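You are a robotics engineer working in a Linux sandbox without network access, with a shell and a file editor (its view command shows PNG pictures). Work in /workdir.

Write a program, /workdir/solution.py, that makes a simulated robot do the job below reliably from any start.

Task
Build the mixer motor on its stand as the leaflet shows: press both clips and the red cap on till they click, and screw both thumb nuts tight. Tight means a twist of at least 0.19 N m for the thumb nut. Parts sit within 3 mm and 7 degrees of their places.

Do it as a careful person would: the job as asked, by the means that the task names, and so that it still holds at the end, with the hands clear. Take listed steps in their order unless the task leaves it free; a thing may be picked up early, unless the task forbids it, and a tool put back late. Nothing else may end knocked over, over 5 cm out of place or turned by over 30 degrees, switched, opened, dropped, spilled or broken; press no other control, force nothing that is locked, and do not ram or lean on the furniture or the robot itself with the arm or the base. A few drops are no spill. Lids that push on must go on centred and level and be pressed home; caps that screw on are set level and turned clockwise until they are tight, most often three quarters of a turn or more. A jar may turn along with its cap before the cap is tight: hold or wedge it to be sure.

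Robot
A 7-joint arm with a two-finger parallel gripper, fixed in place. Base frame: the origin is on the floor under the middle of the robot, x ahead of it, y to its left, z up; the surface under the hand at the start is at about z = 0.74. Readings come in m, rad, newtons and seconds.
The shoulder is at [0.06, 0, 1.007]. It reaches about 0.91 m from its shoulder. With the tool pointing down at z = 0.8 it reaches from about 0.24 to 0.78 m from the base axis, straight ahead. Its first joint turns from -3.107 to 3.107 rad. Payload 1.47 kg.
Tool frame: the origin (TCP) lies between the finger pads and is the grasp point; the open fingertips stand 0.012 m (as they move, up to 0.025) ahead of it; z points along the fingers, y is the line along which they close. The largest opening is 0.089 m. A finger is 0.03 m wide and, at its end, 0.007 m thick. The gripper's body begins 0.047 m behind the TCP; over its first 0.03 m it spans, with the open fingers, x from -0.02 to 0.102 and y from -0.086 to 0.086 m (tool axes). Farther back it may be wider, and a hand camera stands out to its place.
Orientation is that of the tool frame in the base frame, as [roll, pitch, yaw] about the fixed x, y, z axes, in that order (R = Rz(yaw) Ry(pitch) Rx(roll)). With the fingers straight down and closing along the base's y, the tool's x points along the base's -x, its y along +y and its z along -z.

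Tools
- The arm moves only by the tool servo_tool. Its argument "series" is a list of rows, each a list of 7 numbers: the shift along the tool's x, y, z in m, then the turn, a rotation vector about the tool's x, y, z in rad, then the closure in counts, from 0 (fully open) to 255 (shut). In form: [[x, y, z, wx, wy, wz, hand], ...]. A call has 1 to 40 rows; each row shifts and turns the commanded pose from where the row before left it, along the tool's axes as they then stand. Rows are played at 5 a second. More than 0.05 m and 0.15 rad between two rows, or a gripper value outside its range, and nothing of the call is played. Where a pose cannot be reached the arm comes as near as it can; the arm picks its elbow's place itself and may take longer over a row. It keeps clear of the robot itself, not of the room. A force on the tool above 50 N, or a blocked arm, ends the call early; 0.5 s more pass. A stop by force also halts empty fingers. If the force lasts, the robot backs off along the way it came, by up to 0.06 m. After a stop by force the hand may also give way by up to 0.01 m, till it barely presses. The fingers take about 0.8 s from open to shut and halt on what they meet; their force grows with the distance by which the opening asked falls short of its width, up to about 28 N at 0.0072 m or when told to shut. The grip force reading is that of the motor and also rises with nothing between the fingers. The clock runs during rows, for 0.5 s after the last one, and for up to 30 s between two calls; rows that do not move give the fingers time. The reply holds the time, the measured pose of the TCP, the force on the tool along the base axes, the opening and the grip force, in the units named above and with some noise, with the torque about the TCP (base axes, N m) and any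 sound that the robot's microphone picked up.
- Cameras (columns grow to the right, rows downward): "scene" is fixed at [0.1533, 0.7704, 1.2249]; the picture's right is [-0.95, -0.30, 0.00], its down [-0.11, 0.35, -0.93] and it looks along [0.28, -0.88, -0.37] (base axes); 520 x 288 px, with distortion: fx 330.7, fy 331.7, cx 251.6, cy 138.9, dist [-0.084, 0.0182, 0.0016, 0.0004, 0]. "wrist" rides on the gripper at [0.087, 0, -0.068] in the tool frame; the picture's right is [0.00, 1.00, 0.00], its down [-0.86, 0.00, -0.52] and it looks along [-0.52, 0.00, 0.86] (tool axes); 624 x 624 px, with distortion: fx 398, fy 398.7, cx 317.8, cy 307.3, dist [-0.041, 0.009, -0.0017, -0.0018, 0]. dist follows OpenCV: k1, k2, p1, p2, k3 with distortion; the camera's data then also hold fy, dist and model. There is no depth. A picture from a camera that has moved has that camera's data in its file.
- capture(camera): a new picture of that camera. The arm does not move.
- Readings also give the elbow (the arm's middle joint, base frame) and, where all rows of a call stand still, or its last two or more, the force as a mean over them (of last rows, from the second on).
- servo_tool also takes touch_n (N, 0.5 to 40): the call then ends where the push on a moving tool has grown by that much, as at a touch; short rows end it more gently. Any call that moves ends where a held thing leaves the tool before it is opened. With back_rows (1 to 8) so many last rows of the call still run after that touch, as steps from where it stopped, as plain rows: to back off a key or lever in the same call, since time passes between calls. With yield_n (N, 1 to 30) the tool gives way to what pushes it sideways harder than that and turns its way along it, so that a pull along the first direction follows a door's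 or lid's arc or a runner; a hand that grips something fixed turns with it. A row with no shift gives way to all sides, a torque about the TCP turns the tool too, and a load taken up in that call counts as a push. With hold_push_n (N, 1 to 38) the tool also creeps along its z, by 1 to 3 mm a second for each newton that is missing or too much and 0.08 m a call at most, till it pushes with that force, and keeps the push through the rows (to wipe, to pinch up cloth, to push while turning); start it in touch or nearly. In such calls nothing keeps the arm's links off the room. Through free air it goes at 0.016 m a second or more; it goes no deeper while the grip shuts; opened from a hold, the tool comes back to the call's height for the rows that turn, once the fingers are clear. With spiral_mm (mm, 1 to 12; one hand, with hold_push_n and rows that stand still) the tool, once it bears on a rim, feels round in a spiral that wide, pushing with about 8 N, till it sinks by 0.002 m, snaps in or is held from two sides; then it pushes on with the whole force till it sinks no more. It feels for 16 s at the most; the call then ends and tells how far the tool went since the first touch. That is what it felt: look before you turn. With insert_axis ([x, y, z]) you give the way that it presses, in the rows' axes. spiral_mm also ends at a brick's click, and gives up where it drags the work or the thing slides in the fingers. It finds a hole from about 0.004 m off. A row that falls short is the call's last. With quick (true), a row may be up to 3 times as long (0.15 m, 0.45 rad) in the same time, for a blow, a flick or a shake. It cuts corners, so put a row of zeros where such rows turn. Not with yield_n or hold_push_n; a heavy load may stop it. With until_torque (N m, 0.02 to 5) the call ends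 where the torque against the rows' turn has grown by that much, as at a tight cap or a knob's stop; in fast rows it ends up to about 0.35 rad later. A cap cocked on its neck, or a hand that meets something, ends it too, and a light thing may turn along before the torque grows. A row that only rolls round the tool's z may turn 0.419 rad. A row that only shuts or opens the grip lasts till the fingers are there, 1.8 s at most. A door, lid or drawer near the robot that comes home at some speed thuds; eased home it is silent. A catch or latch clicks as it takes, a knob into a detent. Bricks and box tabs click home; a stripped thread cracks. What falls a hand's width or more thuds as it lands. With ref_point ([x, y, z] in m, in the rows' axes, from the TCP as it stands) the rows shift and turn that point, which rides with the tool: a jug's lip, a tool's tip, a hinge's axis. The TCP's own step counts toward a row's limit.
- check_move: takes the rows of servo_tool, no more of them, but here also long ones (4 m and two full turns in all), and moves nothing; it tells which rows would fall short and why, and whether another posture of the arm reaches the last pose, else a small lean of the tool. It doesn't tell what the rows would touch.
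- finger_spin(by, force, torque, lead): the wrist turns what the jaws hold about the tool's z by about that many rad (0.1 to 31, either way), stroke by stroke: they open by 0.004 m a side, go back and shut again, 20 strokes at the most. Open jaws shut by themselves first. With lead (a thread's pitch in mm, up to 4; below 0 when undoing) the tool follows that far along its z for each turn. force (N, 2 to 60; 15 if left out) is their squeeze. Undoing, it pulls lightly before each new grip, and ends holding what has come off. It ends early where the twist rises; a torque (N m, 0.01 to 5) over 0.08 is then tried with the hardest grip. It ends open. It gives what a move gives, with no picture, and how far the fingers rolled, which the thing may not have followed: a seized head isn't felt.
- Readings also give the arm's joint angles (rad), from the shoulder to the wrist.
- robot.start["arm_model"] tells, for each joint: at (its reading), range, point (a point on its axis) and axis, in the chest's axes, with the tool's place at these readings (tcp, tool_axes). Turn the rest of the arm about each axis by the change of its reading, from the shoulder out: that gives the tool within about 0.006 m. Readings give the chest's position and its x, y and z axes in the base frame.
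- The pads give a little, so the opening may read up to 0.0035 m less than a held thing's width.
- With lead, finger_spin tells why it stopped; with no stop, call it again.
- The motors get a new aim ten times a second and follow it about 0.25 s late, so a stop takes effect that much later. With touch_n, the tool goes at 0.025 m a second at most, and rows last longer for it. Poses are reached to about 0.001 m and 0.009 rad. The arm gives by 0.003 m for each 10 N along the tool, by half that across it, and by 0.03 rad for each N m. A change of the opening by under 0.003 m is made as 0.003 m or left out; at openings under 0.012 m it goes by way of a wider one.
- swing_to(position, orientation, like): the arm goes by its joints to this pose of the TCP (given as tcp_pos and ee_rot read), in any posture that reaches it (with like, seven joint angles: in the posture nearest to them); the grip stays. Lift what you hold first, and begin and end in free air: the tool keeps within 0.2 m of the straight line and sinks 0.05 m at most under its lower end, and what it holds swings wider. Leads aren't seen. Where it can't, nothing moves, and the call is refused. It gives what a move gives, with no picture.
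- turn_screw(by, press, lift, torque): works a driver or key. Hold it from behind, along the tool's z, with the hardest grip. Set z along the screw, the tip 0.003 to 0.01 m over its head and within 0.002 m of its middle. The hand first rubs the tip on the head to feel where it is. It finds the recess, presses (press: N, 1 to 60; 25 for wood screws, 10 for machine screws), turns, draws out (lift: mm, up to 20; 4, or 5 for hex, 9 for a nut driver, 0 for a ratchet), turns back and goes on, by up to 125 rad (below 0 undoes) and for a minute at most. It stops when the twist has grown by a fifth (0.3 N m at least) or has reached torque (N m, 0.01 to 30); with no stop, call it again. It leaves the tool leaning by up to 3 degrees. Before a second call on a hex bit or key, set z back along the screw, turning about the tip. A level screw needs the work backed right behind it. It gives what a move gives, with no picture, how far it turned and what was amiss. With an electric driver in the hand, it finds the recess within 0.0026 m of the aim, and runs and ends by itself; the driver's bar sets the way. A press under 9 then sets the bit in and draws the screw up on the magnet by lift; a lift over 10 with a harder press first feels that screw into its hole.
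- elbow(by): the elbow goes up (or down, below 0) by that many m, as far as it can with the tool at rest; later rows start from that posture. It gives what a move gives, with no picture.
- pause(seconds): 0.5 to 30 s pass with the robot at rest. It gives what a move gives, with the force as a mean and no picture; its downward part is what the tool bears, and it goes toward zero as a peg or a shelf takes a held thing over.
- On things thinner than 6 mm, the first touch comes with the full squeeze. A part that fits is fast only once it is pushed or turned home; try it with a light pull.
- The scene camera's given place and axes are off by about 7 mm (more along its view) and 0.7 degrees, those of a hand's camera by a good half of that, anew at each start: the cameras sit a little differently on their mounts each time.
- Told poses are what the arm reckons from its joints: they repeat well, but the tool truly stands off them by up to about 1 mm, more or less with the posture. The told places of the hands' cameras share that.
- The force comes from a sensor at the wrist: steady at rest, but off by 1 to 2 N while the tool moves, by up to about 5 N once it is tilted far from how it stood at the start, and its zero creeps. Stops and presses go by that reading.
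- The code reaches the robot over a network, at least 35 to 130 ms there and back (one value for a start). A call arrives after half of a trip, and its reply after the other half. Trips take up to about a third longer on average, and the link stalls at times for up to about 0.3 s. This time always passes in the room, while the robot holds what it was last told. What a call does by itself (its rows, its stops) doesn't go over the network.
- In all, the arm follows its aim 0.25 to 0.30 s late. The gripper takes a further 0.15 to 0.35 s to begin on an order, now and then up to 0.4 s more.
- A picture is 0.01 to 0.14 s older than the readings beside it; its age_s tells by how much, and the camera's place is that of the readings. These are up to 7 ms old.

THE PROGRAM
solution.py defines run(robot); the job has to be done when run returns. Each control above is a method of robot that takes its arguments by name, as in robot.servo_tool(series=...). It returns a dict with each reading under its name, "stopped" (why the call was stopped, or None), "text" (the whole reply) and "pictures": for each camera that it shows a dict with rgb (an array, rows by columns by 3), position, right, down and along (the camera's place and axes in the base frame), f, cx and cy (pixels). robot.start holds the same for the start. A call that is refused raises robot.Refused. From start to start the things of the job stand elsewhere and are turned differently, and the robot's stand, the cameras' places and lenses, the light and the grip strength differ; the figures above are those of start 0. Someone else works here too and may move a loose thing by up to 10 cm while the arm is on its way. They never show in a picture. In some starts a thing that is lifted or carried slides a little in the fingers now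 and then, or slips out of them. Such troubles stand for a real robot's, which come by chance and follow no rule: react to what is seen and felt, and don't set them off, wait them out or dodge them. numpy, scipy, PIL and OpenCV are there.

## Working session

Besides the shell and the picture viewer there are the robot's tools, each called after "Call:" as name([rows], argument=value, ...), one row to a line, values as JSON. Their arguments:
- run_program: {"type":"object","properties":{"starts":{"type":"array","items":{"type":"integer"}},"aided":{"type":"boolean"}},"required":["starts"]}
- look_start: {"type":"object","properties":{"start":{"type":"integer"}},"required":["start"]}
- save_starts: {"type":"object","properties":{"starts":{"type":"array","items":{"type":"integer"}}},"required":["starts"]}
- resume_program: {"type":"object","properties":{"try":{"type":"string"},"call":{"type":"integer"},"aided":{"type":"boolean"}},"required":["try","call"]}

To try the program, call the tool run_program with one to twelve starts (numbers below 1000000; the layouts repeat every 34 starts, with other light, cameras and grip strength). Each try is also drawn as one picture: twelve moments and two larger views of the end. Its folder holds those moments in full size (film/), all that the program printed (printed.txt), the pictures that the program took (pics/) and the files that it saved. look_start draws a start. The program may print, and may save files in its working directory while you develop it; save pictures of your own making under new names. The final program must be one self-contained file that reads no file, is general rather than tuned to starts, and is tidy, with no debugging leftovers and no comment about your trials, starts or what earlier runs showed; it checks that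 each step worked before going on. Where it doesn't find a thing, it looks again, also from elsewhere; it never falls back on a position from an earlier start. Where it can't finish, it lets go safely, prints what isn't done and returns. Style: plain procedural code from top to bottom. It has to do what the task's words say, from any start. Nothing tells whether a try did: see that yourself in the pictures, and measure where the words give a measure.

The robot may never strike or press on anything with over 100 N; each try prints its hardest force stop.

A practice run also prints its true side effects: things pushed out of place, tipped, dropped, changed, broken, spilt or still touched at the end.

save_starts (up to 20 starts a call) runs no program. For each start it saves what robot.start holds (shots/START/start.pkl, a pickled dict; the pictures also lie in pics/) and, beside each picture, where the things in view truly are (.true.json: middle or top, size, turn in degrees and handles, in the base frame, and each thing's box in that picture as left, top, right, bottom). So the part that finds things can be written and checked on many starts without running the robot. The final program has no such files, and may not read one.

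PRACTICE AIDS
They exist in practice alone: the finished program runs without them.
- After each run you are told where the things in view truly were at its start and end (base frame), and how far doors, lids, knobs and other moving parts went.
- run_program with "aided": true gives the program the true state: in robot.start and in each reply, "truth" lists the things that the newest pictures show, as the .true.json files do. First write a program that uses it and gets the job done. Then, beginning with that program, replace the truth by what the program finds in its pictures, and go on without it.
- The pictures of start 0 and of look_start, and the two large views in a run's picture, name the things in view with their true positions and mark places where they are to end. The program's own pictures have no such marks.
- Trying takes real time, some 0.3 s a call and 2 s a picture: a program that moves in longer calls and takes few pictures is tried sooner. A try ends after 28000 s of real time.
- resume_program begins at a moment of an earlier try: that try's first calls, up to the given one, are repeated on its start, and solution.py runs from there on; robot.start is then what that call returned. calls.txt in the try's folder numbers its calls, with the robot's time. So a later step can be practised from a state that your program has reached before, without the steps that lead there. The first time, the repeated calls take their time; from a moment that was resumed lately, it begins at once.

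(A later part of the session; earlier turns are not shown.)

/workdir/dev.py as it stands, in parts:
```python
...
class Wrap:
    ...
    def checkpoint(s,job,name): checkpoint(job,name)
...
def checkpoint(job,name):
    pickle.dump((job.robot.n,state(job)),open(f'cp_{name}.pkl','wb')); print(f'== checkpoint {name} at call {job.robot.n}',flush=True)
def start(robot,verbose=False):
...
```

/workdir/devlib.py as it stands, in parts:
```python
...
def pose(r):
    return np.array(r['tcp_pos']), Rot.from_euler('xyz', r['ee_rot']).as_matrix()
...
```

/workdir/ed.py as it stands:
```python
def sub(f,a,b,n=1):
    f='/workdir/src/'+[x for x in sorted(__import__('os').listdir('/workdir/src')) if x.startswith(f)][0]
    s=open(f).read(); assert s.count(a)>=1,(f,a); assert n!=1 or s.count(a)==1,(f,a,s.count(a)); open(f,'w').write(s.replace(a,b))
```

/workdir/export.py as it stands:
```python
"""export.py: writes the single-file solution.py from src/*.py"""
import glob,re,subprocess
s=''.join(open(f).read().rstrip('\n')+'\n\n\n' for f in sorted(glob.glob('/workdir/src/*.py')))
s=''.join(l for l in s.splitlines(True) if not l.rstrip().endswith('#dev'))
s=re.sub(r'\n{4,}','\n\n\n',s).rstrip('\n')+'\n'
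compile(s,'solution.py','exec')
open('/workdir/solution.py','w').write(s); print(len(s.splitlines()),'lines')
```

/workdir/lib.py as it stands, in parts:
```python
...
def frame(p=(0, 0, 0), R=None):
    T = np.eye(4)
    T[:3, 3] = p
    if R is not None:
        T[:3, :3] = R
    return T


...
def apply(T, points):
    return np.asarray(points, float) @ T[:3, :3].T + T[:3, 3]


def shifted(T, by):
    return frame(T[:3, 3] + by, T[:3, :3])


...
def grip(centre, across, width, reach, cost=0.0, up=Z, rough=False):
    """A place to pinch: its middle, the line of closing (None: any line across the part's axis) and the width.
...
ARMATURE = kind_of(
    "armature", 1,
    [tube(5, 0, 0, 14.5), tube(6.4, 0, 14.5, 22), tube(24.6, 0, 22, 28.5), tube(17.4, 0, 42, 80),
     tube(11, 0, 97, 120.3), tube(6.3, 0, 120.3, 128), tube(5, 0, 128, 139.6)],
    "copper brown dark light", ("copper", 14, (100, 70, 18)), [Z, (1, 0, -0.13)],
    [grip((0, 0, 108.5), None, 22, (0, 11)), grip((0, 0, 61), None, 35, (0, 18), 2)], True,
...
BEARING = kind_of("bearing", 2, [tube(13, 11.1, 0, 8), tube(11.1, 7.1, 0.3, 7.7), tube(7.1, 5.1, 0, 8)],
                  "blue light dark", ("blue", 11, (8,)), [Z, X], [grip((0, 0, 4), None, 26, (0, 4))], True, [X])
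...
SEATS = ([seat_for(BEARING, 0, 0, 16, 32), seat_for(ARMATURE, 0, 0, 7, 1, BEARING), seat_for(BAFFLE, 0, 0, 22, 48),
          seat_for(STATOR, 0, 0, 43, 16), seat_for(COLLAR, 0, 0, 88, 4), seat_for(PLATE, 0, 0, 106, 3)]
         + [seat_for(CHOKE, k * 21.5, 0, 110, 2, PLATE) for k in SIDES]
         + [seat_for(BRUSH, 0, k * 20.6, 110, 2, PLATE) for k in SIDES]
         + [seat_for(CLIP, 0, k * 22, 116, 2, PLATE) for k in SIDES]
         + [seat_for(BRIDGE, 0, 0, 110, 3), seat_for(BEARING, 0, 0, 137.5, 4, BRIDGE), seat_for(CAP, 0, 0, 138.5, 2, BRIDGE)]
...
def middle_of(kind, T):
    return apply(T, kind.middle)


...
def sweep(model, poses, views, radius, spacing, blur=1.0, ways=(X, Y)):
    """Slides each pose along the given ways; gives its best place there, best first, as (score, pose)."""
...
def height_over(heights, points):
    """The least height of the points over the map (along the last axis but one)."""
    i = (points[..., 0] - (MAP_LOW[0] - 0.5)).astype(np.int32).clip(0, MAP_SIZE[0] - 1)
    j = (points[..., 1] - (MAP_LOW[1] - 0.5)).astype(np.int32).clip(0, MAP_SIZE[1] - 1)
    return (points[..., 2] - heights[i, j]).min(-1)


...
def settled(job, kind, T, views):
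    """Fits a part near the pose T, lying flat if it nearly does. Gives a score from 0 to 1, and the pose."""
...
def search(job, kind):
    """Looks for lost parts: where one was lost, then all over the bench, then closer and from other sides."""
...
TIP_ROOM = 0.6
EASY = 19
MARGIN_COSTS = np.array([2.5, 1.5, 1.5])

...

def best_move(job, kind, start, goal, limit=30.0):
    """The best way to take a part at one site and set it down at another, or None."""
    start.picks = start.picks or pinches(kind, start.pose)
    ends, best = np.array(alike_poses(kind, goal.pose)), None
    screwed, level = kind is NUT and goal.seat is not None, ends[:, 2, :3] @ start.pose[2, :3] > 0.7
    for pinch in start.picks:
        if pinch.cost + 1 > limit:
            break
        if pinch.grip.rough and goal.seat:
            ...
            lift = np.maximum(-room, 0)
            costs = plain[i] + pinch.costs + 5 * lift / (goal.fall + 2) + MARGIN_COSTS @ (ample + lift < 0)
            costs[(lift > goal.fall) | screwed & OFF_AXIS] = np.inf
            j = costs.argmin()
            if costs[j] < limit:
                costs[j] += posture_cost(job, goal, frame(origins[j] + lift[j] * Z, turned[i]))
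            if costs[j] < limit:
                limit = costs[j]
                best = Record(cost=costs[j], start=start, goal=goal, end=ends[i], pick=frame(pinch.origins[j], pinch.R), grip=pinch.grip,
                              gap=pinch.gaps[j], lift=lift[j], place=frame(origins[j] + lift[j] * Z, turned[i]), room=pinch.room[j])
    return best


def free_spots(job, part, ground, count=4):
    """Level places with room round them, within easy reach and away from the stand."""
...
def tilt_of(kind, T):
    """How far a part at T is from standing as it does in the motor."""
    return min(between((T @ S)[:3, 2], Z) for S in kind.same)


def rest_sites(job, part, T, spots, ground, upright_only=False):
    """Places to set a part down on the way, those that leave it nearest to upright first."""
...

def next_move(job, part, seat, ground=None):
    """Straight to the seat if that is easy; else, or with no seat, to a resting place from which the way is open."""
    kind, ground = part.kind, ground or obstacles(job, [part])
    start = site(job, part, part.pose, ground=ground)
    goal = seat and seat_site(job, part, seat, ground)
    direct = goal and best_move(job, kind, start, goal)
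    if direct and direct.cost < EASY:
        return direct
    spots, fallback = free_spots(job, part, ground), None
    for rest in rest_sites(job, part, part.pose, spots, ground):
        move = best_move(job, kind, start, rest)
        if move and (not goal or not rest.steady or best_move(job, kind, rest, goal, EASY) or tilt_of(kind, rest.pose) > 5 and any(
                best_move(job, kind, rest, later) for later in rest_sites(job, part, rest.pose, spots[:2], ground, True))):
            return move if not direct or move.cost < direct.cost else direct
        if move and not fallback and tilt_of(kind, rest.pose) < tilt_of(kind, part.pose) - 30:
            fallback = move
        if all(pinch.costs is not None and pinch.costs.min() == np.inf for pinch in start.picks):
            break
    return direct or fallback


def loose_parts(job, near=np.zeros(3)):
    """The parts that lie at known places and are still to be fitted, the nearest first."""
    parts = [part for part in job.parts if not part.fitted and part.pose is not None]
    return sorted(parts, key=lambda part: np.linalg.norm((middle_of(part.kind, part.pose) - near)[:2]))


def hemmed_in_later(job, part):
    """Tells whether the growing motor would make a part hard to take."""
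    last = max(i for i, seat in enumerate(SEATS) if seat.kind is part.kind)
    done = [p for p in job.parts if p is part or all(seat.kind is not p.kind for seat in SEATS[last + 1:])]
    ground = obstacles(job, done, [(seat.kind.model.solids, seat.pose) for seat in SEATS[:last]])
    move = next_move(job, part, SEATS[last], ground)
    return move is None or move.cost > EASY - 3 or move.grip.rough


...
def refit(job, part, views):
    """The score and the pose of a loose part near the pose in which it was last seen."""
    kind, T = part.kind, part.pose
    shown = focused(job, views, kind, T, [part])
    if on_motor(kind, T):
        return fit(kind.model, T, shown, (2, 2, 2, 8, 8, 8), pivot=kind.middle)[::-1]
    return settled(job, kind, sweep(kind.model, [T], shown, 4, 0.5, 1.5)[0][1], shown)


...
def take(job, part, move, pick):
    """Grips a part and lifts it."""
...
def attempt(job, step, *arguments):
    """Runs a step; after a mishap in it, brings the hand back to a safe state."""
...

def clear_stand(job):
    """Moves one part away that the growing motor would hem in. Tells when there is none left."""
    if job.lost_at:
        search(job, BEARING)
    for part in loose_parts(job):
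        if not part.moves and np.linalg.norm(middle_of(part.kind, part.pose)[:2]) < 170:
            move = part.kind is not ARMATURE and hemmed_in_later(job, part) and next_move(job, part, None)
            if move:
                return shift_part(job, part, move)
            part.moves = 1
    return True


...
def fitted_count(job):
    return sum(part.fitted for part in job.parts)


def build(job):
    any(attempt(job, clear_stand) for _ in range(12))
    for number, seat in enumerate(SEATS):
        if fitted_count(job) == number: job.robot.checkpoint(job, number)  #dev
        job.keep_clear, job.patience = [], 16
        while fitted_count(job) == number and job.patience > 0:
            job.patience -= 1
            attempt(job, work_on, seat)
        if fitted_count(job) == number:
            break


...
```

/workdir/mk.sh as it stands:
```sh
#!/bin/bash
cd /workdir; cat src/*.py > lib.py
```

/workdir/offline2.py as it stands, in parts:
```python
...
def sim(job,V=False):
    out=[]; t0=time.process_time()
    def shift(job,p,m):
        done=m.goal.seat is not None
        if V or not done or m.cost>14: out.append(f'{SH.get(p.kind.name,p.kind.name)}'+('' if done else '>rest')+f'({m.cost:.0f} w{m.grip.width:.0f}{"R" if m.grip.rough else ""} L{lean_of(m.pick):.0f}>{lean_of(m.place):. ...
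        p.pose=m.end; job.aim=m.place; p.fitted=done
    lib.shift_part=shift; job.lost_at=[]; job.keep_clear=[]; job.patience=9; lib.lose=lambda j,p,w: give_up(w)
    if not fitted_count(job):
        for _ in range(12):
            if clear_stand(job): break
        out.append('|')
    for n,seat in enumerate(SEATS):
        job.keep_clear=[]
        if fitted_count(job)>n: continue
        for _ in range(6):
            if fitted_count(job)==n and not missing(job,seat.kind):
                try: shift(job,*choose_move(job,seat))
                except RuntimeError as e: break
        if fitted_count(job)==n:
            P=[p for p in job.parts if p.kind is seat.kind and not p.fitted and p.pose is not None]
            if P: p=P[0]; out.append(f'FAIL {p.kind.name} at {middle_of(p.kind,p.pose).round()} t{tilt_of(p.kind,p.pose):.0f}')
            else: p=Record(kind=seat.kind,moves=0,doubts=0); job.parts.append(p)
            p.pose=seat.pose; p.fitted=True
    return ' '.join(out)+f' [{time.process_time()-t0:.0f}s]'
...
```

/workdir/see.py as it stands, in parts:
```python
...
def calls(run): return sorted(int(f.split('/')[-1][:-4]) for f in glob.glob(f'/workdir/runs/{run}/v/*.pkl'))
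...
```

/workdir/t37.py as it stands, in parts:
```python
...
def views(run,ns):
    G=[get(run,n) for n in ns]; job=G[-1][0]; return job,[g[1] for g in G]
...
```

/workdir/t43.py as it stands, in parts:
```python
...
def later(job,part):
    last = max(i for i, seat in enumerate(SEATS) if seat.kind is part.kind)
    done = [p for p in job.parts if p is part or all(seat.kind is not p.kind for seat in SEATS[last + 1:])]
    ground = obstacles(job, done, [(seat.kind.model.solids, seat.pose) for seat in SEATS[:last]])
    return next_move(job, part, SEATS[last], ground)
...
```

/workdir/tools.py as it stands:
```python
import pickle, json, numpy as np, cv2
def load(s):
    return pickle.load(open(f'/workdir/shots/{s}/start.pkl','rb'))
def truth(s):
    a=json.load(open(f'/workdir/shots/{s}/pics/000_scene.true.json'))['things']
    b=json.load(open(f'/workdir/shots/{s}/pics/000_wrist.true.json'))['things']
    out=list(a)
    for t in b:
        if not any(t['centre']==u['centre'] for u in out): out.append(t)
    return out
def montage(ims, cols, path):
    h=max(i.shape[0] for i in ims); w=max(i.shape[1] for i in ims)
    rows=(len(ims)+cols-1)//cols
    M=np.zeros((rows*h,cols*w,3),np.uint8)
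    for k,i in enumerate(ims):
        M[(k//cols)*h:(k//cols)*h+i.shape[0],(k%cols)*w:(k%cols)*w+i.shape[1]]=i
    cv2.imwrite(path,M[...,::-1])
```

```bash
cd /workdir && python - <<'E'
from ed import sub
sub('70','''    return settled(job, kind, sweep(kind.model, [T], shown, 4, 0.5, 1.5)[0][1], shown)
''','''    score, T = settled(job, kind, sweep(kind.model, [T], shown, 4, 0.5, 1.5)[0][1], shown)
    afloat, sight = height_over(job.floor, apply(T, kind.skin)) - 0.6, middle_of(kind, T) - views[-1].pose[:3, 3]
    return score, shifted(T, sight / -sight[2] * afloat) if 0 < afloat < 3 else T
''')
sub('60','''    direct = goal and best_move(job, kind, start, goal)
    if direct and direct.cost < EASY:
        return direct
    spots, fallback = free_spots(job, part, ground), None
    for rest in rest_sites(job, part, part.pose, spots, ground):
        move = best_move(job, kind, start, rest)
        if move and (not goal or not rest.steady or best_move(job, kind, rest, goal, EASY) or tilt_of(kind, rest.pose) > 5 and any(
                best_move(job, kind, rest, later) for later in rest_sites(job, part, rest.pose, spots[:2], ground, True))):
            return move if not direct or move.cost < direct.cost else direct
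        if move and not fallback and tilt_of(kind, rest.pose) < tilt_of(kind, part.pose) - 30:
            fallback = move
        if all(pinch.costs is not None and pinch.costs.min() == np.inf for pinch in start.picks):
            break
    return direct or fallback
''','''    best = goal and best_move(job, kind, start, goal)
    if best and best.cost < EASY:
        return best
    spots, fallback = free_spots(job, part, ground), None
    for rest in rest_sites(job, part, part.pose, spots, ground):
        if best and best.cost < EASY or start.picks and all(p.costs is not None and p.costs.min() == np.inf for p in start.picks):
            break
        if best and not best.goal.seat and tilt_of(kind, rest.pose) > tilt_of(kind, best.end) + 5:
            break
        move = best_move(job, kind, start, rest, best.cost - 1 if best else HARD)
        if move and (not goal or not rest.steady or leads_on(job, part, rest, goal, spots[:2])):
            best = move
        elif move and not fallback and tilt_of(kind, rest.pose) < tilt_of(kind, part.pose) - 30:
            fallback = move
    return best or fallback
''')
sub('60','''def next_move(job, part, seat, ground=None):''','''def leads_on(job, part, rest, goal, spots):
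    """Tells whether a part can be brought from a resting place to the goal, or at least be stood up."""
    return best_move(job, part.kind, rest, goal, EASY) or tilt_of(part.kind, rest.pose) > 5 and any(
        best_move(job, part.kind, rest, later) for later in rest_sites(job, part, rest.pose, spots, rest.bare, True))


def next_move(job, part, seat, ground=None):''')
sub('60','EASY = 19\n','EASY, HARD = 19, 30\n')
sub('60','limit=30.0','limit=HARD')
sub('60','''def hemmed_in_later(job, part):
    """Tells whether the growing motor would make a part hard to take."""
''','''def move_ahead(job, part):
    """A move out of the way for a part that the growing motor would make hard to take, or None."""
''')
sub('60','''    move = next_move(job, part, SEATS[last], ground)
    return move is None or move.cost > EASY - 3 or move.grip.rough
''','''    later = next_move(job, part, SEATS[last], ground)
    if later and later.cost < 6:
        return None
    now = next_move(job, part, None)
    if not later or later.grip.rough or now and now.cost < later.cost - (2.5 if later.goal.seat else -1):
        return now
''')
sub('80','''            move = part.kind is not ARMATURE and hemmed_in_later(job, part) and next_move(job, part, None)
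''','''            move = part.kind is not ARMATURE and move_ahead(job, part)
''')
sub('80','''    any(attempt(job, clear_stand) for _ in range(12))
    for number, seat in enumerate(SEATS):
        if fitted_count(job) == number: job.robot.checkpoint(job, number)  #dev
''','''    for number, seat in enumerate(SEATS):
        if fitted_count(job) == number: job.robot.checkpoint(job, number)  #dev
        if seat.kind is ARMATURE and fitted_count(job) == number:
            any(attempt(job, clear_stand) for _ in range(12))
''')
s=open('offline2.py').read()
s=s.replace('''    if not fitted_count(job):
        for _ in range(12):
            if clear_stand(job): break
        out.append('|')
''','').replace('''        if fitted_count(job)>n: continue
''','''        if fitted_count(job)>n: continue
        if n==1:
            for _ in range(12):
                if clear_stand(job): break
            out.append('|')
''')
open('offline2.py','w').write(s)
E
./mk.sh; OMP_NUM_THREADS=1 timeout 570 python offline2.py
```

```text
0: | clip>rest(16 w13 L55>35 t90>0) nut>rest(15 w12 L60>30 t180>90) nut>rest(11 w25 L50>40 t90>0) [43s]
1: baffle>rest(2 w59 L0>0) | brush>rest(16 w17 L60>30 t90>0) [16s]
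2: | brush>rest(4 w17 L20>20) [15s]
3: | nut>rest(4 w25 L20>20) nut>rest(3 w25 L20>20) [24s]
4: bearing>rest(2 w26 L0>0) baffle>rest(2 w59 L0>0) | nut>rest(1 w25 L10>10) [20s]
5: | stator>rest(13 w59 L30>30) [12s]
6: | clip>rest(13 w13 L50>40 t180>90) clip>rest(14 w13 L55>35 t90>0) nut>rest(4 w25 L20>20) [14s]
7: bearing(15 w26 L0>0) brush>rest(4 w8 L10>10) bearing>rest(2 w26 L0>0) clip>rest(7 w13 L0>0) | nut>rest(16 w25 L35>61 t96>0) [18s]
8: | [15s]
9: brush>rest(11 w17 L25>25) | nut>rest(2 w25 L10>10) [16s]
10: baffle>rest(2 w59 L0>0) | clip>rest(5 w13 L0>0 t90>90) clip>rest(14 w13 L55>35 t90>0) [14s]
11: brush>rest(8 w16 L10>10 t90>90) bearing>rest(2 w26 L0>0) | brush>rest(22 w17 L30>60 t90>0) clip>rest(11 w13 L20>20) [27s]
12: brush>rest(5 w17 L0>0 t90>90) clip>rest(17 w18 L35>55 t180>90) baffle>rest(2 w59 L0>0) | brush>rest(16 w17 L60>30 t90>0) [19s]
13: brush>rest(4 w17 L0>0) | [14s]
14: | choke>rest(5 w18 L0>0 t90>90) choke(16 w11 L60>30 t90>0) nut>rest(3 w25 L20>20) [20s]
15: | [17s]
16: bearing>rest(2 w26 L0>0) brush>rest(19 w16 L55>35 t90>90) clip>rest(7 w18 L0>0) | brush>rest(12 w8 L55>35 t90>0) [19s]
17: | nut>rest(2 w25 L10>10) [14s]
18: nut>rest(15 w12 L60>30 t180>90) | nut>rest(12 w25 L60>30 t90>0) [30s]
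19: bearing(18 w26 L50>50) brush>rest(8 w8 L0>0) choke>rest(10 w18 L10>10 t90>90) | choke(16 w11 L60>30 t90>0) nut>rest(15 w12 L60>30 t180>90) nut>rest(11 w25 L50>40 t90>0) [30s]
20: | nut>rest(4 w25 L10>10) [17s]
21: nut>rest(17 w25 L21>64 t152>69) baffle>rest(2 w59 L0>0) clip>rest(12 w13 L40>50 t180>90) clip>rest(14 w13 L35>55 t90>0) | nut>rest(7 w25 L35>34 t69>0) [19s]
22: brush>rest(4 w8 L10>10) | bridge(17 w34 L50>50) nut>rest(15 w12 L50>40 t180>90) nut>rest(11 w25 L50>40 t90>0) [29s]
23: brush>rest(4 w17 L10>10) | brush>rest(22 w17 L25>65 t90>0) [18s]
24: | nut>rest(4 w25 L25>25) [14s]
25: bearing(18 w26 L50>50) nut>rest(2 w25 L0>0) clip>rest(5 w13 L10>10) clip>rest(5 w13 L0>0) bearing>rest(2 w26 L0>0) | brush>rest(17 w17 L50>40 t90>0) [29s]
26: nut>rest(16 w12 L60>30 t180>90) | choke>rest(6 w18 L0>0 t90>90) choke(16 w11 L60>30 t90>0) nut>rest(11 w25 L50>40 t90>0) [33s]
27: baffle>rest(2 w59 L0>0) | brush>rest(3 w17 L10>10) [15s]
28: choke>rest(6 w11 L10>10) | [15s]
29: nut>rest(14 w25 L10>50 t150>90) | brush>rest(21 w18R L20>20) nut>rest(11 w25 L40>50 t90>0) [19s]
30: bearing(16 w26 L0>0) | choke>rest(5 w11 L0>0 t90>90) choke(16 w11 L60>30 t90>0) clip>rest(16 w13 L40>50 t180>90) clip>rest(14 w13 L30>60 t90>0) [23s]
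31: baffle>rest(2 w59 L0>0) | choke>rest(6 w18 L0>0 t90>90) choke(16 w11 L60>30 t90>0) choke>rest(16 w11 L45>45) brush>rest(9 w16 L10>10 t90>90) brush>rest(16 w17 L60>30 t90>0) [28s]
32: choke>rest(7 w11 L0>0 t90>90) | choke(16 w11 L60>30 t90>0) [20s]
33: | nut>rest(2 w25 L10>10) [12s]
```

```bash
cd /workdir && grep -n -A14 "PLAN clip" runs/024_start64/printed.txt | cut -c1-190 | tail -32; tail -c 1500 runs/024_start64/printed.txt | tr -s ' ' | tail -5 | cut -c1-200
```

```text
144-   [349] servo_tool {'heard': 'snap'}
145-[349 485s] press True 10.8 [-3.8 -1.1 14.3] [-0.06  1.71 -1.3 ]
146-[356 490s] host 0.6 [-0.2  -0.56  0.99] -0.06
147-[356 490s] inspect 0.67 0.67 [ 0.11 -0.61 -0.32] 6.53 true T[0.2,0.6,0.5]
148-== checkpoint 11 at call 356
149:[356 490s] PLAN clip 21.75 w 13 lean 40 50 lift 4.9 [ 181.85 -133.      8.8 ]
150-[359 496s] refit 0.77 [0.86 2.13] [-375.82 -175.11    6.26] 180.0 T[-0.3,1.2,-0.2] tilt180
151-[362 499s] refit 0.73 [0.66 2.43] [-375.79 -174.84    6.34] 180.0 T[-0.3,0.9,-0.3] tilt180
152-[365 503s] grip 12.8 13 27.9 [ 2.4 -0.5  0. ] [0.34 0.58 0.72]
153-[372 514s] hold 0.62 0.0 [-0.76 -0.18 -0.06] [-0.13 -0.19] T[0.2,-0.3,2.2] tilt90
154-[374 516s] set -0.39 True [-0.23  0.55] [ 181.57 -132.47   12.55]
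155:[376 519s] PLAN clip 13.62 w 13 lean 30 60 lift 0.0 [ 186. -128.    0.]
156-[381 526s] refit 0.72 [5.92 1.35] [ 181.8  -132.17    8.71] 90.0 T[0.8,0.3,0.3] tilt90
157-[384 528s] refit 0.77 [5.56 0.98] [ 182.23 -132.05    9.38] 90.0 T[0.3,0.2,-0.3] tilt90
158-[387 533s] grip 12.8 13 27.8 [-0.2 -0.2  0.8] [-0.17  0.29  0.13]
159-[393 542s] hold 0.68 0.0 [-0.03 -0.11  0.14] [-0.03  0.  ] T[-0.1,0.,-0.1]
160-[395 545s] set -0.72 False [0.31 0.33] [ 186.41 -127.64   -0.65]
161:[397 547s] PLAN clip 2.11 w 17.6 lean 0 0 lift 0.0 seat
162-[402 554s] refit 0.73 [0.81 0.03] [ 186.78 -128.21    6.4 ] 0.0 T[0.,,0.6,-0.4]
163-[405 557s] refit 0.73 [0.9  0.46] [ 186.86 -128.28    6.49] 0.0 T[-0.,,0.7,-0.4]
164-[408 561s] grip 17.6 17.6 27.7 [ 1.  -0.1 -0.7] [0.47 0.39 0.25]
165-[415 568s] hold 0.51 0.0 [-0.45  0.09  0.13] [ 0.15 -0.02] T[-0.1,1.3,0.5]
166-[415 568s] host 0.61 [-0.18 -0.69  1.25] -0.02
167-[417 571s] set -0.18 True [0.41 0.7 ] [  0.3   22.12 117.05]
168-[440 590s] press False 20.4 [-4.  -1.9 24.4] [ 0.2   4.87 -2.5 ]
169-   [441] servo_tool {'heard': 'snap'}
170-[446 595s] host 0.57 [-0.13  0.6   1.66] -0.06
171-[446 595s] inspect 0.57 0.6 [ 0.16 -0.82  0.81] 2.34 true T[0.2,0.4,0.5]
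172-== checkpoint 12 at call 446
173-[446 595s] PLAN bridge 7.55 w 34 lean 30 30 lift 0.0 seat
174-[449 601s] refit 0.75 [0.75 0.09] [370.71 127.38  16.44] 0.0 T[0.8,0.2,0.6]
175-[451 603s] refit 0.74 [0.8  0.13] [370.79 127.25  16.69] 0.0 T[0.7,0.3,0.4]
 .
```

```bash
cd /workdir && python - <<'E'
from ed import sub
sub('60','''                best = Record(cost=costs[j], start=start, goal=goal, end=ends[i], pick=frame(pinch.origins[j], pinch.R), grip=pinch.grip,
                              gap=pinch.gaps[j], lift=lift[j], place=frame(origins[j] + lift[j] * Z, turned[i]), room=pinch.room[j])
''','''                best = Record(cost=costs[j], taking=pinch.cost + pinch.costs[j], start=start, goal=goal, end=ends[i],
                              grip=pinch.grip, gap=pinch.gaps[j], pick=frame(pinch.origins[j], pinch.R),
                              lift=lift[j], place=frame(origins[j] + lift[j] * Z, turned[i]))
''')
sub('60','''    if later and later.cost < 6:
        return None
    now = next_move(job, part, None)
    if not later or later.grip.rough or now and now.cost < later.cost - (2.5 if later.goal.seat else -1):
        return now
''','''    if later and later.taking < 5:
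        return None
    now = next_move(job, part, None)
    if now and (not later or now.taking < later.taking - 2):
        return now
''')
sub('80','''def clear_stand(job):
    """Moves one part away that the growing motor would hem in. Tells when there is none left."""
    if job.lost_at:
        search(job, BEARING)
    for part in loose_parts(job):
        if not part.moves and np.linalg.norm(middle_of(part.kind, part.pose)[:2]) < 170:
            move = part.kind is not ARMATURE and move_ahead(job, part)
''','''def clear_stand(job, seat):
    """Moves one part away that the growing motor would hem in. Tells when there is none left."""
    if job.lost_at:
        search(job, seat.kind)
    for part in loose_parts(job):
        if not part.moves and part.kind is not seat.kind and np.linalg.norm(middle_of(part.kind, part.pose)[:2]) < 170:
            move = part.kind is not ARMATURE and move_ahead(job, part)
''')
sub('80','''        if seat.kind is ARMATURE and fitted_count(job) == number:
            any(attempt(job, clear_stand) for _ in range(12))
''','''        if number < 2:
            any(attempt(job, clear_stand, seat) for _ in range(12))
''')
s=open('offline2.py').read()
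s=s.replace('''        if n==1:
            for _ in range(12):
                if clear_stand(job): break''','''        if n<2:
            for _ in range(12):
                if clear_stand(job,seat): break''')
open('offline2.py','w').write(s)
E
./mk.sh; grep -n "\.room\b" src/*.py | cut -c1-140; OMP_NUM_THREADS=1 timeout 570 python offline2.py 1 4 7 8 9 11 12 13 16 19 21 22 23 25 28 29 30 32
```

```text
src/60_plan.py:110:            pinch.origins, pinch.room, ample = room_at(start, pinch.R, centre, grip_.width, gap)
src/60_plan.py:111:            now = np.where(pinch.room > 0, extra + MARGIN_COSTS @ (ample < 0), np.inf)
1: | | brush>rest(16 w17 L60>30 t90>0) [16s]
4: | | nut>rest(1 w25 L10>10) [18s]
7: | bearing(15 w26 L0>0) | clip>rest(8 w13 L0>0) nut>rest(16 w25 L35>61 t96>0) [18s]
8: | | [14s]
9: brush>rest(11 w17 L25>25) | | nut>rest(2 w25 L10>10) [17s]
11: | | brush>rest(8 w16 L10>10 t90>90) brush>rest(16 w17 L60>30 t90>0) clip>rest(11 w13 L20>20) [28s]
12: brush>rest(4 w17 L0>0 t90>90) clip>rest(17 w18 L35>55 t180>90) | | brush>rest(16 w17 L60>30 t90>0) [19s]
13: brush>rest(4 w17 L0>0) | | [15s]
16: | | brush>rest(18 w16 L55>35 t90>90) brush>rest(12 w8 L40>50 t90>0) [20s]
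19: brush>rest(8 w8 L0>0) | bearing(17 w26 L50>50) | choke>rest(11 w18 L10>10 t90>90) choke(16 w11 L60>30 t90>0) nut>rest(15 w12 L60>30 t180>90) nut>rest(11 w25 L50>40 t90>0) [32s]
21: | | clip>rest(12 w13 L50>40 t180>90) clip>rest(14 w13 L55>35 t90>0) nut>rest(18 w25 L21>64 t152>69) nut>rest(7 w25 L35>34 t69>0) [22s]
22: | | bridge(17 w34 L50>50) nut>rest(15 w12 L50>40 t180>90) nut>rest(11 w25 L50>40 t90>0) [29s]
23: brush>rest(4 w17 L10>10) | | brush>rest(22 w17 L25>65 t90>0) [18s]
25: nut>rest(1 w25 L0>0) clip>rest(5 w13 L10>10) | bearing(18 w26 L50>50) | brush>rest(17 w17 L50>40 t90>0) [28s]
28: choke>rest(6 w11 L10>10) | | [14s]
29: nut>rest(14 w25 L10>50 t150>90) | | brush>rest(21 w18R L20>20) nut>rest(11 w25 L40>50 t90>0) [19s]
30: | bearing(16 w26 L0>0) | choke>rest(5 w11 L0>0 t90>90) choke(16 w11 L60>30 t90>0) clip>rest(16 w13 L40>50 t180>90) clip>rest(14 w13 L30>60 t90>0) [22s]
32: | | choke>rest(6 w11 L0>0 t90>90) choke(16 w11 L60>30 t90>0) [24s]
```

```bash
cd /workdir && python export.py && python -m pyflakes solution.py 2>&1 | head; awk 'length>130' solution.py | wc -l; grep -n "say(\|job.time\|hook\|checkpoint" solution.py
```

```text
1984 lines
python3.13: No module named pyflakes
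17
```

Call:
run_program(starts=[100,101,102,103])

```text
start 100: the program ran to its end; ended at 1515 s after 855 calls; force stops 0; side effects: none; picture: runs/025_start100/film.png
truly, at the start (base frame, m): motor bearing middle [0.262, 0.265, 0.744], turned -81.0 degrees; motor bearing middle [0.408, 0.214, 0.744], turned -83.0 degrees; mixer armature middle [0.359, 0.372, 0.819], turned 112.0 degrees; air baffle middle [0.434, 0.085, 0.755], turned 112.0 degrees; wound stator middle [0.61, 0.17, 0.767], turned -138.0 degrees; insulating collar middle [0.604, 0.034, 0.749], turned 52.0 degrees; brush plate middle [0.702, -0.016, 0.746], turned -71.0 degrees; motor brush middle [0.573, 0.256, 0.748], turned -81.0 degrees; motor brush middle [0.243, 0.588, 0.757], turned 12.0 degrees; copper choke middle [0.447, 0.411, 0.745], turned -114.0 degrees; bearing bridge middle [0.81, 0.19, 0.757], turned 108.0 degrees; brush clip middle [0.41, 0.283, 0.746], turned 143.0 degrees; thumb nut middle [0.136, 0.581, 0.754], turned -117.0 degrees; brush clip middle [0.341, 0.205, 0.746], turned 112.0 degrees; thumb nut middle [0.163, 0.503, 0.763], turned -88.0 degrees; bearing cap middle [0.117, 0.461, 0.752], turned 13.0 degrees
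truly, at the end (base frame, m): air baffle middle [0.481, 0.304, 0.777], turned 134.0 degrees; wound stator middle [0.48, 0.304, 0.81], turned 135.0 degrees; insulating collar middle [0.481, 0.304, 0.837], turned 135.0 degrees; brush plate middle [0.481, 0.304, 0.852], turned -45.0 degrees; motor brush middle [0.466, 0.29, 0.859], turned -45.0 degrees; motor brush middle [0.495, 0.319, 0.859], turned -45.0 degrees; bearing bridge middle [0.481, 0.304, 0.867], turned 135.0 degrees; brush clip middle [0.496, 0.319, 0.863], turned 134.0 degrees; thumb nut middle [0.508, 0.277, 0.892], turned -148.0 degrees; brush clip middle [0.466, 0.29, 0.863], turned 135.0 degrees; thumb nut middle [0.454, 0.331, 0.892], turned -123.0 degrees; bearing cap middle [0.481, 0.304, 0.885], turned -6.0 degrees; motor leaflet middle [0.636, 0.419, 0.873], turned -45.0 degrees; motor parts board middle [0.283, 0.453, 0.753], turned -45.0 degrees
Trying again: there is no room for the hand to set the brush down.
Trying again: there is no room for the hand to set the clip down.
Trying again: there is no room for the hand to set the clip down.
Trying again: there is no room for the hand to set the clip down.
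Trying again: there is no room for the hand to set the clip down.
Trying again: there is no room for the hand to set the clip down.
Trying again: there is no room for the hand to set the clip down.
Trying again: the clip has slipped.
The motor is built.

start 101: the program ran to its end; ended at 896 s after 489 calls; force stops 0; side effects: none; picture: runs/025_start101/film.png
truly, at the start (base frame, m): motor bearing middle [0.393, 0.189, 0.744], turned 46.0 degrees; mixer armature middle [0.182, 0.464, 0.819], turned 76.0 degrees; air baffle middle [0.441, 0.052, 0.755], turned -40.0 degrees; wound stator middle [0.726, 0.129, 0.767], turned -41.0 degrees; insulating collar middle [0.598, -0.1, 0.749], turned 119.0 degrees; brush plate middle [0.619, 0.041, 0.746], turned 15.0 degrees; motor brush middle [0.321, 0.208, 0.748], turned 172.0 degrees; copper choke middle [0.434, 0.378, 0.749], turned 160.0 degrees; bearing bridge middle [0.506, 0.162, 0.757], turned 38.0 degrees; thumb nut middle [0.286, 0.369, 0.763], turned -22.0 degrees; bearing cap middle [0.27, 0.243, 0.752], turned 137.0 degrees; motor leaflet middle [0.593, 0.388, 0.873], turned -45.0 degrees; motor parts board middle [0.247, 0.417, 0.753], turned -45.0 degrees
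truly, at the end (base frame, m): air baffle middle [0.445, 0.269, 0.777], turned -45.0 degrees; wound stator middle [0.446, 0.269, 0.81], turned -45.0 degrees; insulating collar middle [0.446, 0.269, 0.837], turned 135.0 degrees; brush plate middle [0.446, 0.269, 0.852], turned -45.0 degrees; motor brush middle [0.46, 0.284, 0.859], turned 135.0 degrees; bearing bridge middle [0.445, 0.268, 0.867], turned -45.0 degrees; brush clip middle [0.461, 0.284, 0.863], turned 135.0 degrees; thumb nut middle [0.472, 0.242, 0.892], turned -157.0 degrees; brush clip middle [0.431, 0.254, 0.863], turned 135.0 degrees; thumb nut middle [0.419, 0.296, 0.892], turned -56.0 degrees; bearing cap middle [0.445, 0.268, 0.885], turned 133.0 degrees; motor leaflet middle [0.593, 0.388, 0.873], turned -45.0 degrees; motor parts board middle [0.247, 0.417, 0.753], turned -45.0 degrees
The motor is built.

start 102: the program ran to its end; ended at 1441 s after 885 calls; force stops 0; side effects: mot nut1 on the floor; picture: runs/025_start102/film.png
truly, at the start (base frame, m): motor bearing middle [0.367, 0.229, 0.744], turned 9.0 degrees; motor bearing middle [0.373, 0.073, 0.744], turned 116.0 degrees; mixer armature middle [0.539, 0.228, 0.81], turned -50.0 degrees; air baffle middle [0.523, -0.403, 0.755], turned 84.0 degrees; wound stator middle [0.424, -0.182, 0.767], turned 118.0 degrees; insulating collar middle [0.421, -0.349, 0.749], turned 85.0 degrees; brush plate middle [0.693, -0.489, 0.746], turned 101.0 degrees; motor brush middle [0.436, 0.188, 0.757], turned -133.0 degrees; copper choke middle [0.427, 0.103, 0.758], turned -145.0 degrees; motor brush middle [0.664, 0.102, 0.748], turned 82.0 degrees; copper choke middle [0.479, 0.237, 0.749], turned -103.0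 degrees; bearing bridge middle [0.539, -0.496, 0.757], turned 7.0 degrees; brush clip middle [0.477, 0.213, 0.749], turned -86.0 degrees; thumb nut middle [0.404, -0.086, 0.754], turned 43.0 degrees; brush clip middle [0.572, 0.126, 0.755], turned 74.0 degrees; thumb nut middle [0.585, -0.296, 0.754], turned -134.0 degrees
truly, at the end (base frame, m): mixer armature middle [0.555, -0.175, 0.817], turned -50.0 degrees; air baffle middle [0.555, -0.175, 0.777], turned 90.0 degrees; wound stator middle [0.555, -0.175, 0.81], turned 90.0 degrees; insulating collar middle [0.555, -0.175, 0.837], turned 90.0 degrees; brush plate middle [0.555, -0.175, 0.852], turned 90.0 degrees; bearing bridge middle [0.555, -0.175, 0.867], turned 90.0 degrees; brush clip middle [0.576, -0.175, 0.863], turned 90.0 degrees; thumb nut middle [0.555, -0.137, 0.892], turned 3.0 degrees; brush clip middle [0.534, -0.175, 0.863], turned 89.0 degrees; thumb nut middle [0.464, -0.525, 0.014], turned 127.0 degrees; bearing cap middle [0.555, -0.175, 0.885], turned -79.0 degrees; motor leaflet middle [0.747, -0.204, 0.873], turned -90.0 degrees; motor parts board middle [0.52, 0.07, 0.753], turned -90.0 degrees
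Trying again: the brush plate is no longer where it was.
Trying again: the choke has slipped.
Trying again: the clip has slipped.
Trying again: the thumb nut has slipped.
Trying again: the thumb nut was not found.
Trying again: the thumb nut was not found.
Trying again: the thumb nut was not found.
Not done: thumb nut

start 103: the program ran to its end; ended at 1211 s after 806 calls; force stops 0; side effects: mot nut0 on the floor; picture: runs/025_start103/film.png
truly, at the start (base frame, m): motor bearing middle [0.281, 0.351, 0.753], turned -137.0 degrees; motor bearing middle [0.337, 0.488, 0.751], turned -42.0 degrees; mixer armature middle [0.276, 0.175, 0.81], turned -55.0 degrees; air baffle middle [0.415, 0.118, 0.755], turned -105.0 degrees; wound stator middle [0.644, 0.023, 0.767], turned 0.0 degrees; insulating collar middle [0.731, -0.112, 0.749], turned -172.0 degrees; brush plate middle [0.474, 0.005, 0.746], turned 85.0 degrees; motor brush middle [0.515, 0.033, 0.744], turned -48.0 degrees; copper choke middle [0.446, 0.465, 0.749], turned 51.0 degrees; motor brush middle [0.198, 0.456, 0.748], turned 127.0 degrees; copper choke middle [0.132, 0.333, 0.749], turned -162.0 degrees; bearing bridge middle [0.815, 0.003, 0.757], turned -99.0 degrees; brush clip middle [0.262, 0.522, 0.746], turned -46.0 degrees; thumb nut middle [0.486, 0.285, 0.754], turned -159.0 degrees; thumb nut middle [0.218, 0.404, 0.763], turned -105.0 degrees; bearing cap middle [0.384, 0.22, 0.754], turned -26.0 degrees
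truly, at the end (base frame, m): air baffle middle [0.516, 0.198, 0.777], turned -45.0 degrees; wound stator middle [0.517, 0.198, 0.81], turned -45.0 degrees; insulating collar middle [0.516, 0.197, 0.837], turned 135.0 degrees; brush plate middle [0.517, 0.198, 0.852], turned 135.0 degrees; motor brush middle [0.502, 0.184, 0.859], turned 135.0 degrees; motor brush middle [0.531, 0.213, 0.859], turned 135.0 degrees; bearing bridge middle [0.517, 0.198, 0.867], turned -45.0 degrees; brush clip middle [0.532, 0.213, 0.863], turned -45.0 degrees; brush clip middle [0.502, 0.183, 0.863], turned -45.0 degrees; thumb nut middle [0.489, 0.225, 0.892], turned -139.0 degrees; bearing cap middle [0.517, 0.198, 0.885], turned -28.0 degrees; motor leaflet middle [0.664, 0.316, 0.873], turned -45.0 degrees; motor parts board middle [0.318, 0.346, 0.753], turned -45.0 degrees
Trying again: the bearing is no longer where it was.
Trying again: the thumb nut has slipped.
Trying again: the thumb nut has slipped.
Trying again: the thumb nut was not found.
Trying again: the thumb nut was not found.
Trying again: the thumb nut was not found.
Not done: thumb nut
```

```bash
cd /workdir; ls runs/025_start102 runs/025_start102/film | head -40; grep -n -B7 -A3 "left the tool" runs/025_start102/calls.txt | cut -c1-250 | tail -40; head -c 1200 runs/025_start102/calls.txt
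```

```text
runs/025_start102:
calls.txt
film
film.png
pics
printed.txt
solution.py

runs/025_start102/film:
00_0s.png
01_70s.png
02_107s.png
03_168s.png
04_238s.png
05_335s.png
06_461s.png
07_630s.png
08_845s.png
09_1109s.png
10_1297s.png
11_1441s.png
1 1.2 s servo_tool
2 4.7 s swing_to
3 4.8 s capture
4 8.2 s swing_to
5 8.3 s capture
6 12.2 s swing_to
7 12.3 s capture
8 17.7 s swing_to
9 17.8 s capture
10 20.9 s swing_to
11 21.0 s capture
12 23.5 s swing_to
13 23.6 s capture
14 25.7 s swing_to
15 25.8 s capture
16 27.9 s swing_to
17 28.0 s capture
18 29.7 s swing_to
19 29.8 s capture
20 32.3 s swing_to
21 32.3 s capture
22 63.8 s servo_tool
23 65.8 s swing_to
24 69.8 s servo_tool
25 69.9 s capture
26 73.7 s servo_tool
27 73.8 s capture
28 74.7 s servo_tool
29 76.3 s servo_tool
30 77.5 s servo_tool
31 78.8 s servo_tool
32 80.0 s servo_tool
33 82.3 s swing_to
34 85.5 s servo_tool
35 85.5 s capture
36 86.8 s servo_tool
37 89.4 s servo_tool
38 89.5 s capture
39 90.5 s servo_tool
40 91.7 s servo_tool
41 92.9 s servo_tool
42 93.9 s servo_tool
43 94.0 s capture
44 95.3 s servo_tool
45 96.1 s servo_tool
46 96.2 s capture
47 97.9 s servo_tool
48 98.8 s servo_tool
49 101.4 s swing_to
50 101.5 s capture
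51 102.6 s servo_tool
52 102.7 s capture
53 104.4 s servo_tool
54 107.0 s servo_tool
55 108.4 s servo_tool
56 109.6 s servo_tool
57 111.4 s servo_tool
58 113.9 s swing_to
59 115.3 s servo_tool
60 115.3 s capture
61 117.4 s servo_tool
62 11
```

```bash
cd /workdir && grep -h -B3 "has slipped" runs/02[0-4]_*/printed.txt | grep -E "slipped" | sort | uniq -c; for f in runs/02[0124]_*/log.txt; do grep -n "left the tool" $f | sed "s|^|$(echo $f | cut -d/ -f2) |" | cut -c1-150; done | head -50
```

```text
      2 Trying again: the armature has slipped.
      2 Trying again: the bearing has slipped.
      2 Trying again: the bridge has slipped.
      2 Trying again: the brush has slipped.
      1 Trying again: the brush plate has slipped.
      1 Trying again: the choke has slipped.
      1 Trying again: the clip has slipped.
      2 Trying again: the thumb nut has slipped.
020_start1 383:[384] servo_tool 3  t=534.5 rt=899 p=[0.8143, 0.0027, 0.8277] F=[0.6, -0.1, 0.0] M=[0.05, 0.08, 0.01] w=0.0211 g=1.2 q=[-0.098, 1.169, 
020_start1 385:[386] servo_tool 1  t=536.5 rt=900 p=[0.8143, 0.0027, 0.8277] F=[0.5, 0.1, -0.2] M=[0.04, 0.05, 0.0] w=0.0 g=18.0 q=[-0.098, 1.168, 0.0
020_start6 159:[159] servo_tool 3  t=437.7 rt=798 p=[0.5559, 0.2447, 0.936] F=[0.1, 0.4, 0.4] M=[-0.08, -0.02, 0.0] w=0.0 g=20.1 q=[0.401, 0.45, 0.066
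022_start17 156:[156] servo_tool 3  t=234.3 rt=386 p=[0.8507, 0.0867, 0.8101] F=[-0.2, 0.4, 0.2] M=[-0.05, -0.03, -0.03] w=0.0 g=22.9 q=[0.089, 1.105,
022_start22 471:[473] servo_tool 3  t=798.4 rt=1292 p=[0.0121, -0.4966, 0.8235] F=[-0.4, -0.1, 0.0] M=[0.0, -0.07, 0.0] w=0.0 g=20.0 q=[-1.63, 0.295, 
024_start53 499:[502] servo_tool 15  t=710.1 rt=1066 p=[0.6202, 0.1045, 1.0186] F=[1.3, -2.2, -0.2] M=[0.15, 0.11, 0.4] w=0.0 g=20.2 q=[0.168, 0.155, 
024_start60 55:[55] servo_tool 3  t=106.3 rt=270 p=[0.489, 0.2611, 0.9174] F=[0.0, 0.0, 0.0] M=[0.01, -0.02, -0.01] w=0.0 g=19.3 q=[0.464, 0.157, 0.08
024_start62 177:[177] servo_tool 1  t=252.5 rt=427 p=[0.5084, 0.2552, 0.7823] F=[0.6, 0.0, -0.1] M=[0.01, 0.07, -0.02] w=0.0 g=23.6 q=[0.63, 0.504, 0.
024_start63 491:[491] servo_tool 3  t=662.3 rt=1161 p=[0.5905, -0.1078, 0.8208] F=[-1.2, 3.5, 2.4] M=[-0.19, 0.09, -0.29] w=0.0 g=22.5 q=[0.108, 0.49,
```

```bash
cd /workdir && for r in 102 103; do echo == $r; grep -n "pause\|finger_spin" runs/025_start$r/calls.txt | cut -d: -f2 | tr '\n' ';'; echo; ls runs/025_start$r/pics | tail -3; done; grep -h -B4 -A1 "has slipped" runs/02[0124]_*/printed.txt | grep -E "PLAN|slipped|grip|hold" | cut -c1-120
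```

```text
== 102
148 222.2 s pause;201 297.8 s pause;352 472.1 s pause;605 845.4 s finger_spin;606 907.1 s finger_spin;607 979.6 s finger_spin;608 1034.8 s finger_spin;618 1108.7 s finger_spin;634 1127.4 s pause;720 1238.0 s pause;800 1339.4 s pause;879 1435.1 s pause;
935_wrist.png
943_wrist.json
943_wrist.png
== 103
30 68.4 s pause;457 597.1 s pause;522 690.6 s pause;558 799.6 s finger_spin;559 861.9 s finger_spin;560 897.8 s finger_spin;640 997.7 s pause;719 1104.9 s pause;797 1202.0 s pause;
854_wrist.png
862_wrist.json
862_wrist.png
[383 533s] grip 33.7 34 22.4 [ 0.9  0.2 -0.2] [ 0.48 -0.04  0.24]
Trying again: the bridge has slipped.
[181 271s] PLAN choke 2.44 w 10.6 lean 1 2 lift 0.0 seat
[189 280s] grip 10.8 10.6 27.9 [-0.1  0.3  0.2] [ 0.16 -0.64  0.13]
Trying again: the choke has slipped.
[157 435s] grip 33.6 34 27.6 [0.4 0.  0.1] [-0.14  0.24 -0.11]
Trying again: the bridge has slipped.
[209 302s] PLAN brush 3.1 w 8 lean 0 0 lift 0.0 seat
[217 314s] grip 7.9 8 27.2 [0. 0. 0.] [ 0.04 -0.09  0.27]
Trying again: the brush has slipped.
[155 233s] grip 12.8 12.6 28.0 [0.4 0.  1. ] [ 0.42 -0.2  -0.13]
Trying again: the brush plate has slipped.
[472 797s] grip 25.1 25.4 24.9 [ 0.   0.  -0.1] [-0.37 -0.11 -0.08]
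Trying again: the thumb nut has slipped.
[366 486s] grip 17.5 17.6 28.2 [-0.3  0.2  0. ] [ 0.17 -0.51 -0.22]
Trying again: the clip has slipped.
[32 74s] grip 17.8 17.5 28.1 [0.6 0.  0.2] [0.65 0.36 0.43]
Trying again: the brush has slipped.
[463 642s] grip 25.5 26 27.9 [ 0.3 -0.3  0.4] [-0.25  0.19  0.36]
Trying again: the bearing has slipped.
[498 705s] grip 25.2 26 27.9 [ 0.9 -2.2  0. ] [ 0.03  0.15 -0.11]
Trying again: the bearing has slipped.
[54 105s] grip 21.9 22 23.4 [ 0.1 -0.1  0.4] [-0.2 -0.1  0.2]
Trying again: the armature has slipped.
[490 661s] grip 12.9 12 28.3 [-1.4  3.3  2.9] [-0.27  0.05 -0.4 ]
Trying again: the thumb nut has slipped.
```

```bash
cd /workdir && sed -n 618,640p runs/025_start102/calls.txt | tr '\n' ';'; echo; sed -n 445,462p runs/025_start103/calls.txt | tr '\n' ';'; echo; sed -n 505,526p runs/025_start103/calls.txt | tr '\n' ';'; echo; cat runs/025_start102/pics/943_wrist.json | cut -c1-600; python - <<'E'
import json,glob
for r,a,b in((102,1105,1145),(103,580,700)):
    for f in sorted(glob.glob(f'runs/025_start{r}/pics/*_wrist.json')):
        d=json.load(open(f)); t=d.get('time_s')
        if t and a<t<b: print(r,f[-14:],t,d['position'],[round(x,2) for x in d['along']])
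E
```

```text
618 1108.7 s finger_spin;619 1109.9 s servo_tool;620 1110.0 s capture;621 1111.1 s servo_tool;622 1111.1 s capture;623 1113.2 s servo_tool;624 1116.2 s swing_to;625 1117.3 s servo_tool;626 1117.4 s capture;627 1118.5 s servo_tool;628 1119.7 s servo_tool;629 1119.8 s capture;630 1120.8 s servo_tool;631 1122.9 s servo_tool;632 1124.3 s servo_tool;633 1125.8 s servo_tool;634 1127.4 s pause;635 1128.2 s servo_tool;636 1130.0 s servo_tool;637 1130.9 s servo_tool;638 1133.3 s swing_to;639 1133.4 s capture;640 1136.7 s swing_to;
445 578.7 s capture;446 580.5 s servo_tool;447 586.6 s swing_to;448 587.5 s servo_tool;449 587.6 s capture;450 588.8 s servo_tool;451 589.8 s servo_tool;452 590.0 s capture;453 590.9 s servo_tool;454 592.6 s servo_tool;455 594.1 s servo_tool;456 595.5 s servo_tool;457 597.1 s pause;458 598.0 s servo_tool;459 599.9 s servo_tool;460 601.2 s servo_tool;461 605.7 s swing_to;462 606.6 s servo_tool;
505 670.6 s capture;506 671.6 s servo_tool;507 673.1 s servo_tool;508 674.4 s servo_tool;509 675.5 s servo_tool;510 677.0 s servo_tool;511 678.1 s servo_tool;512 680.2 s swing_to;513 681.1 s servo_tool;514 681.2 s capture;515 682.4 s servo_tool;516 683.5 s servo_tool;517 683.6 s capture;518 684.5 s servo_tool;519 686.2 s servo_tool;520 687.7 s servo_tool;521 688.9 s servo_tool;522 690.6 s pause;523 691.0 s servo_tool;524 692.9 s servo_tool;525 694.4 s swing_to;526 694.5 s capture;
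{"position": [0.545, -0.1929, 1.1252], "right": [-0.3711, -0.9286, -0.0021], "down": [-0.917, 0.3662, 0.1583], "along": [-0.1463, 0.0607, -0.9874], "f": 398.0, "cx": 317.8, "cy": 307.3, "fy": 398.7, "dist": [-0.041, 0.009, -0.0017, -0.0018, 0], "model": "radial", "age_s": 0.048}
```

```bash
cd /workdir && cat > t44.py <<'E'
from tools import *
import glob,json,cv2,numpy as np
def pics(r):
    caps=[int(l.split()[0]) for l in open(f'runs/{r}/calls.txt') if 'capture' in l]
    fs=sorted(glob.glob(f'runs/{r}/pics/*_wrist.png'))[1:]
    return dict(zip(caps,fs)) if len(fs)==len(caps) else print(len(fs),len(caps))
if __name__=='__main__':
    ims=[]
    for r,ns in (('025_start102',[626,629,639]),('025_start103',[449,452,463,514,517,526])):
        P=pics(r)
        for n in ns:
            n=min(P,key=lambda k:abs(k-n)); d=json.load(open(P[n][:-3]+'json')); print(r,n,d['position'],d['along'])
            ims.append(cv2.resize(cv2.imread(P[n])[...,::-1],(340,340),interpolation=cv2.INTER_AREA))
    montage(ims,3,'tmp/see.png')
E
python t44.py
```

```text
025_start102 626 [0.324, -0.3563, 0.9483] [0.2202, -0.2341, -0.947]
025_start102 629 [0.3833, -0.3546, 0.9165] [0.2202, -0.2343, -0.9469]
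025_start102 639 [0.4468, -0.3796, 0.9899] [-0.2539, 0.1066, -0.9613]
025_start103 449 [0.4389, 0.2636, 0.9218] [0.2613, 0.4472, -0.8555]
025_start103 452 [0.4428, 0.2098, 0.8767] [0.261, 0.4502, -0.8539]
025_start103 463 [0.5235, 0.3472, 0.9895] [-0.1433, -0.2384, -0.9606]
025_start103 514 [0.5994, -0.0766, 0.9217] [-0.5192, -0.0037, -0.8547]
025_start103 517 [0.6434, -0.0476, 0.8764] [-0.5195, -0.0033, -0.8545]
025_start103 526 [0.6253, -0.023, 0.9906] [-0.2615, -0.0935, -0.9607]
```

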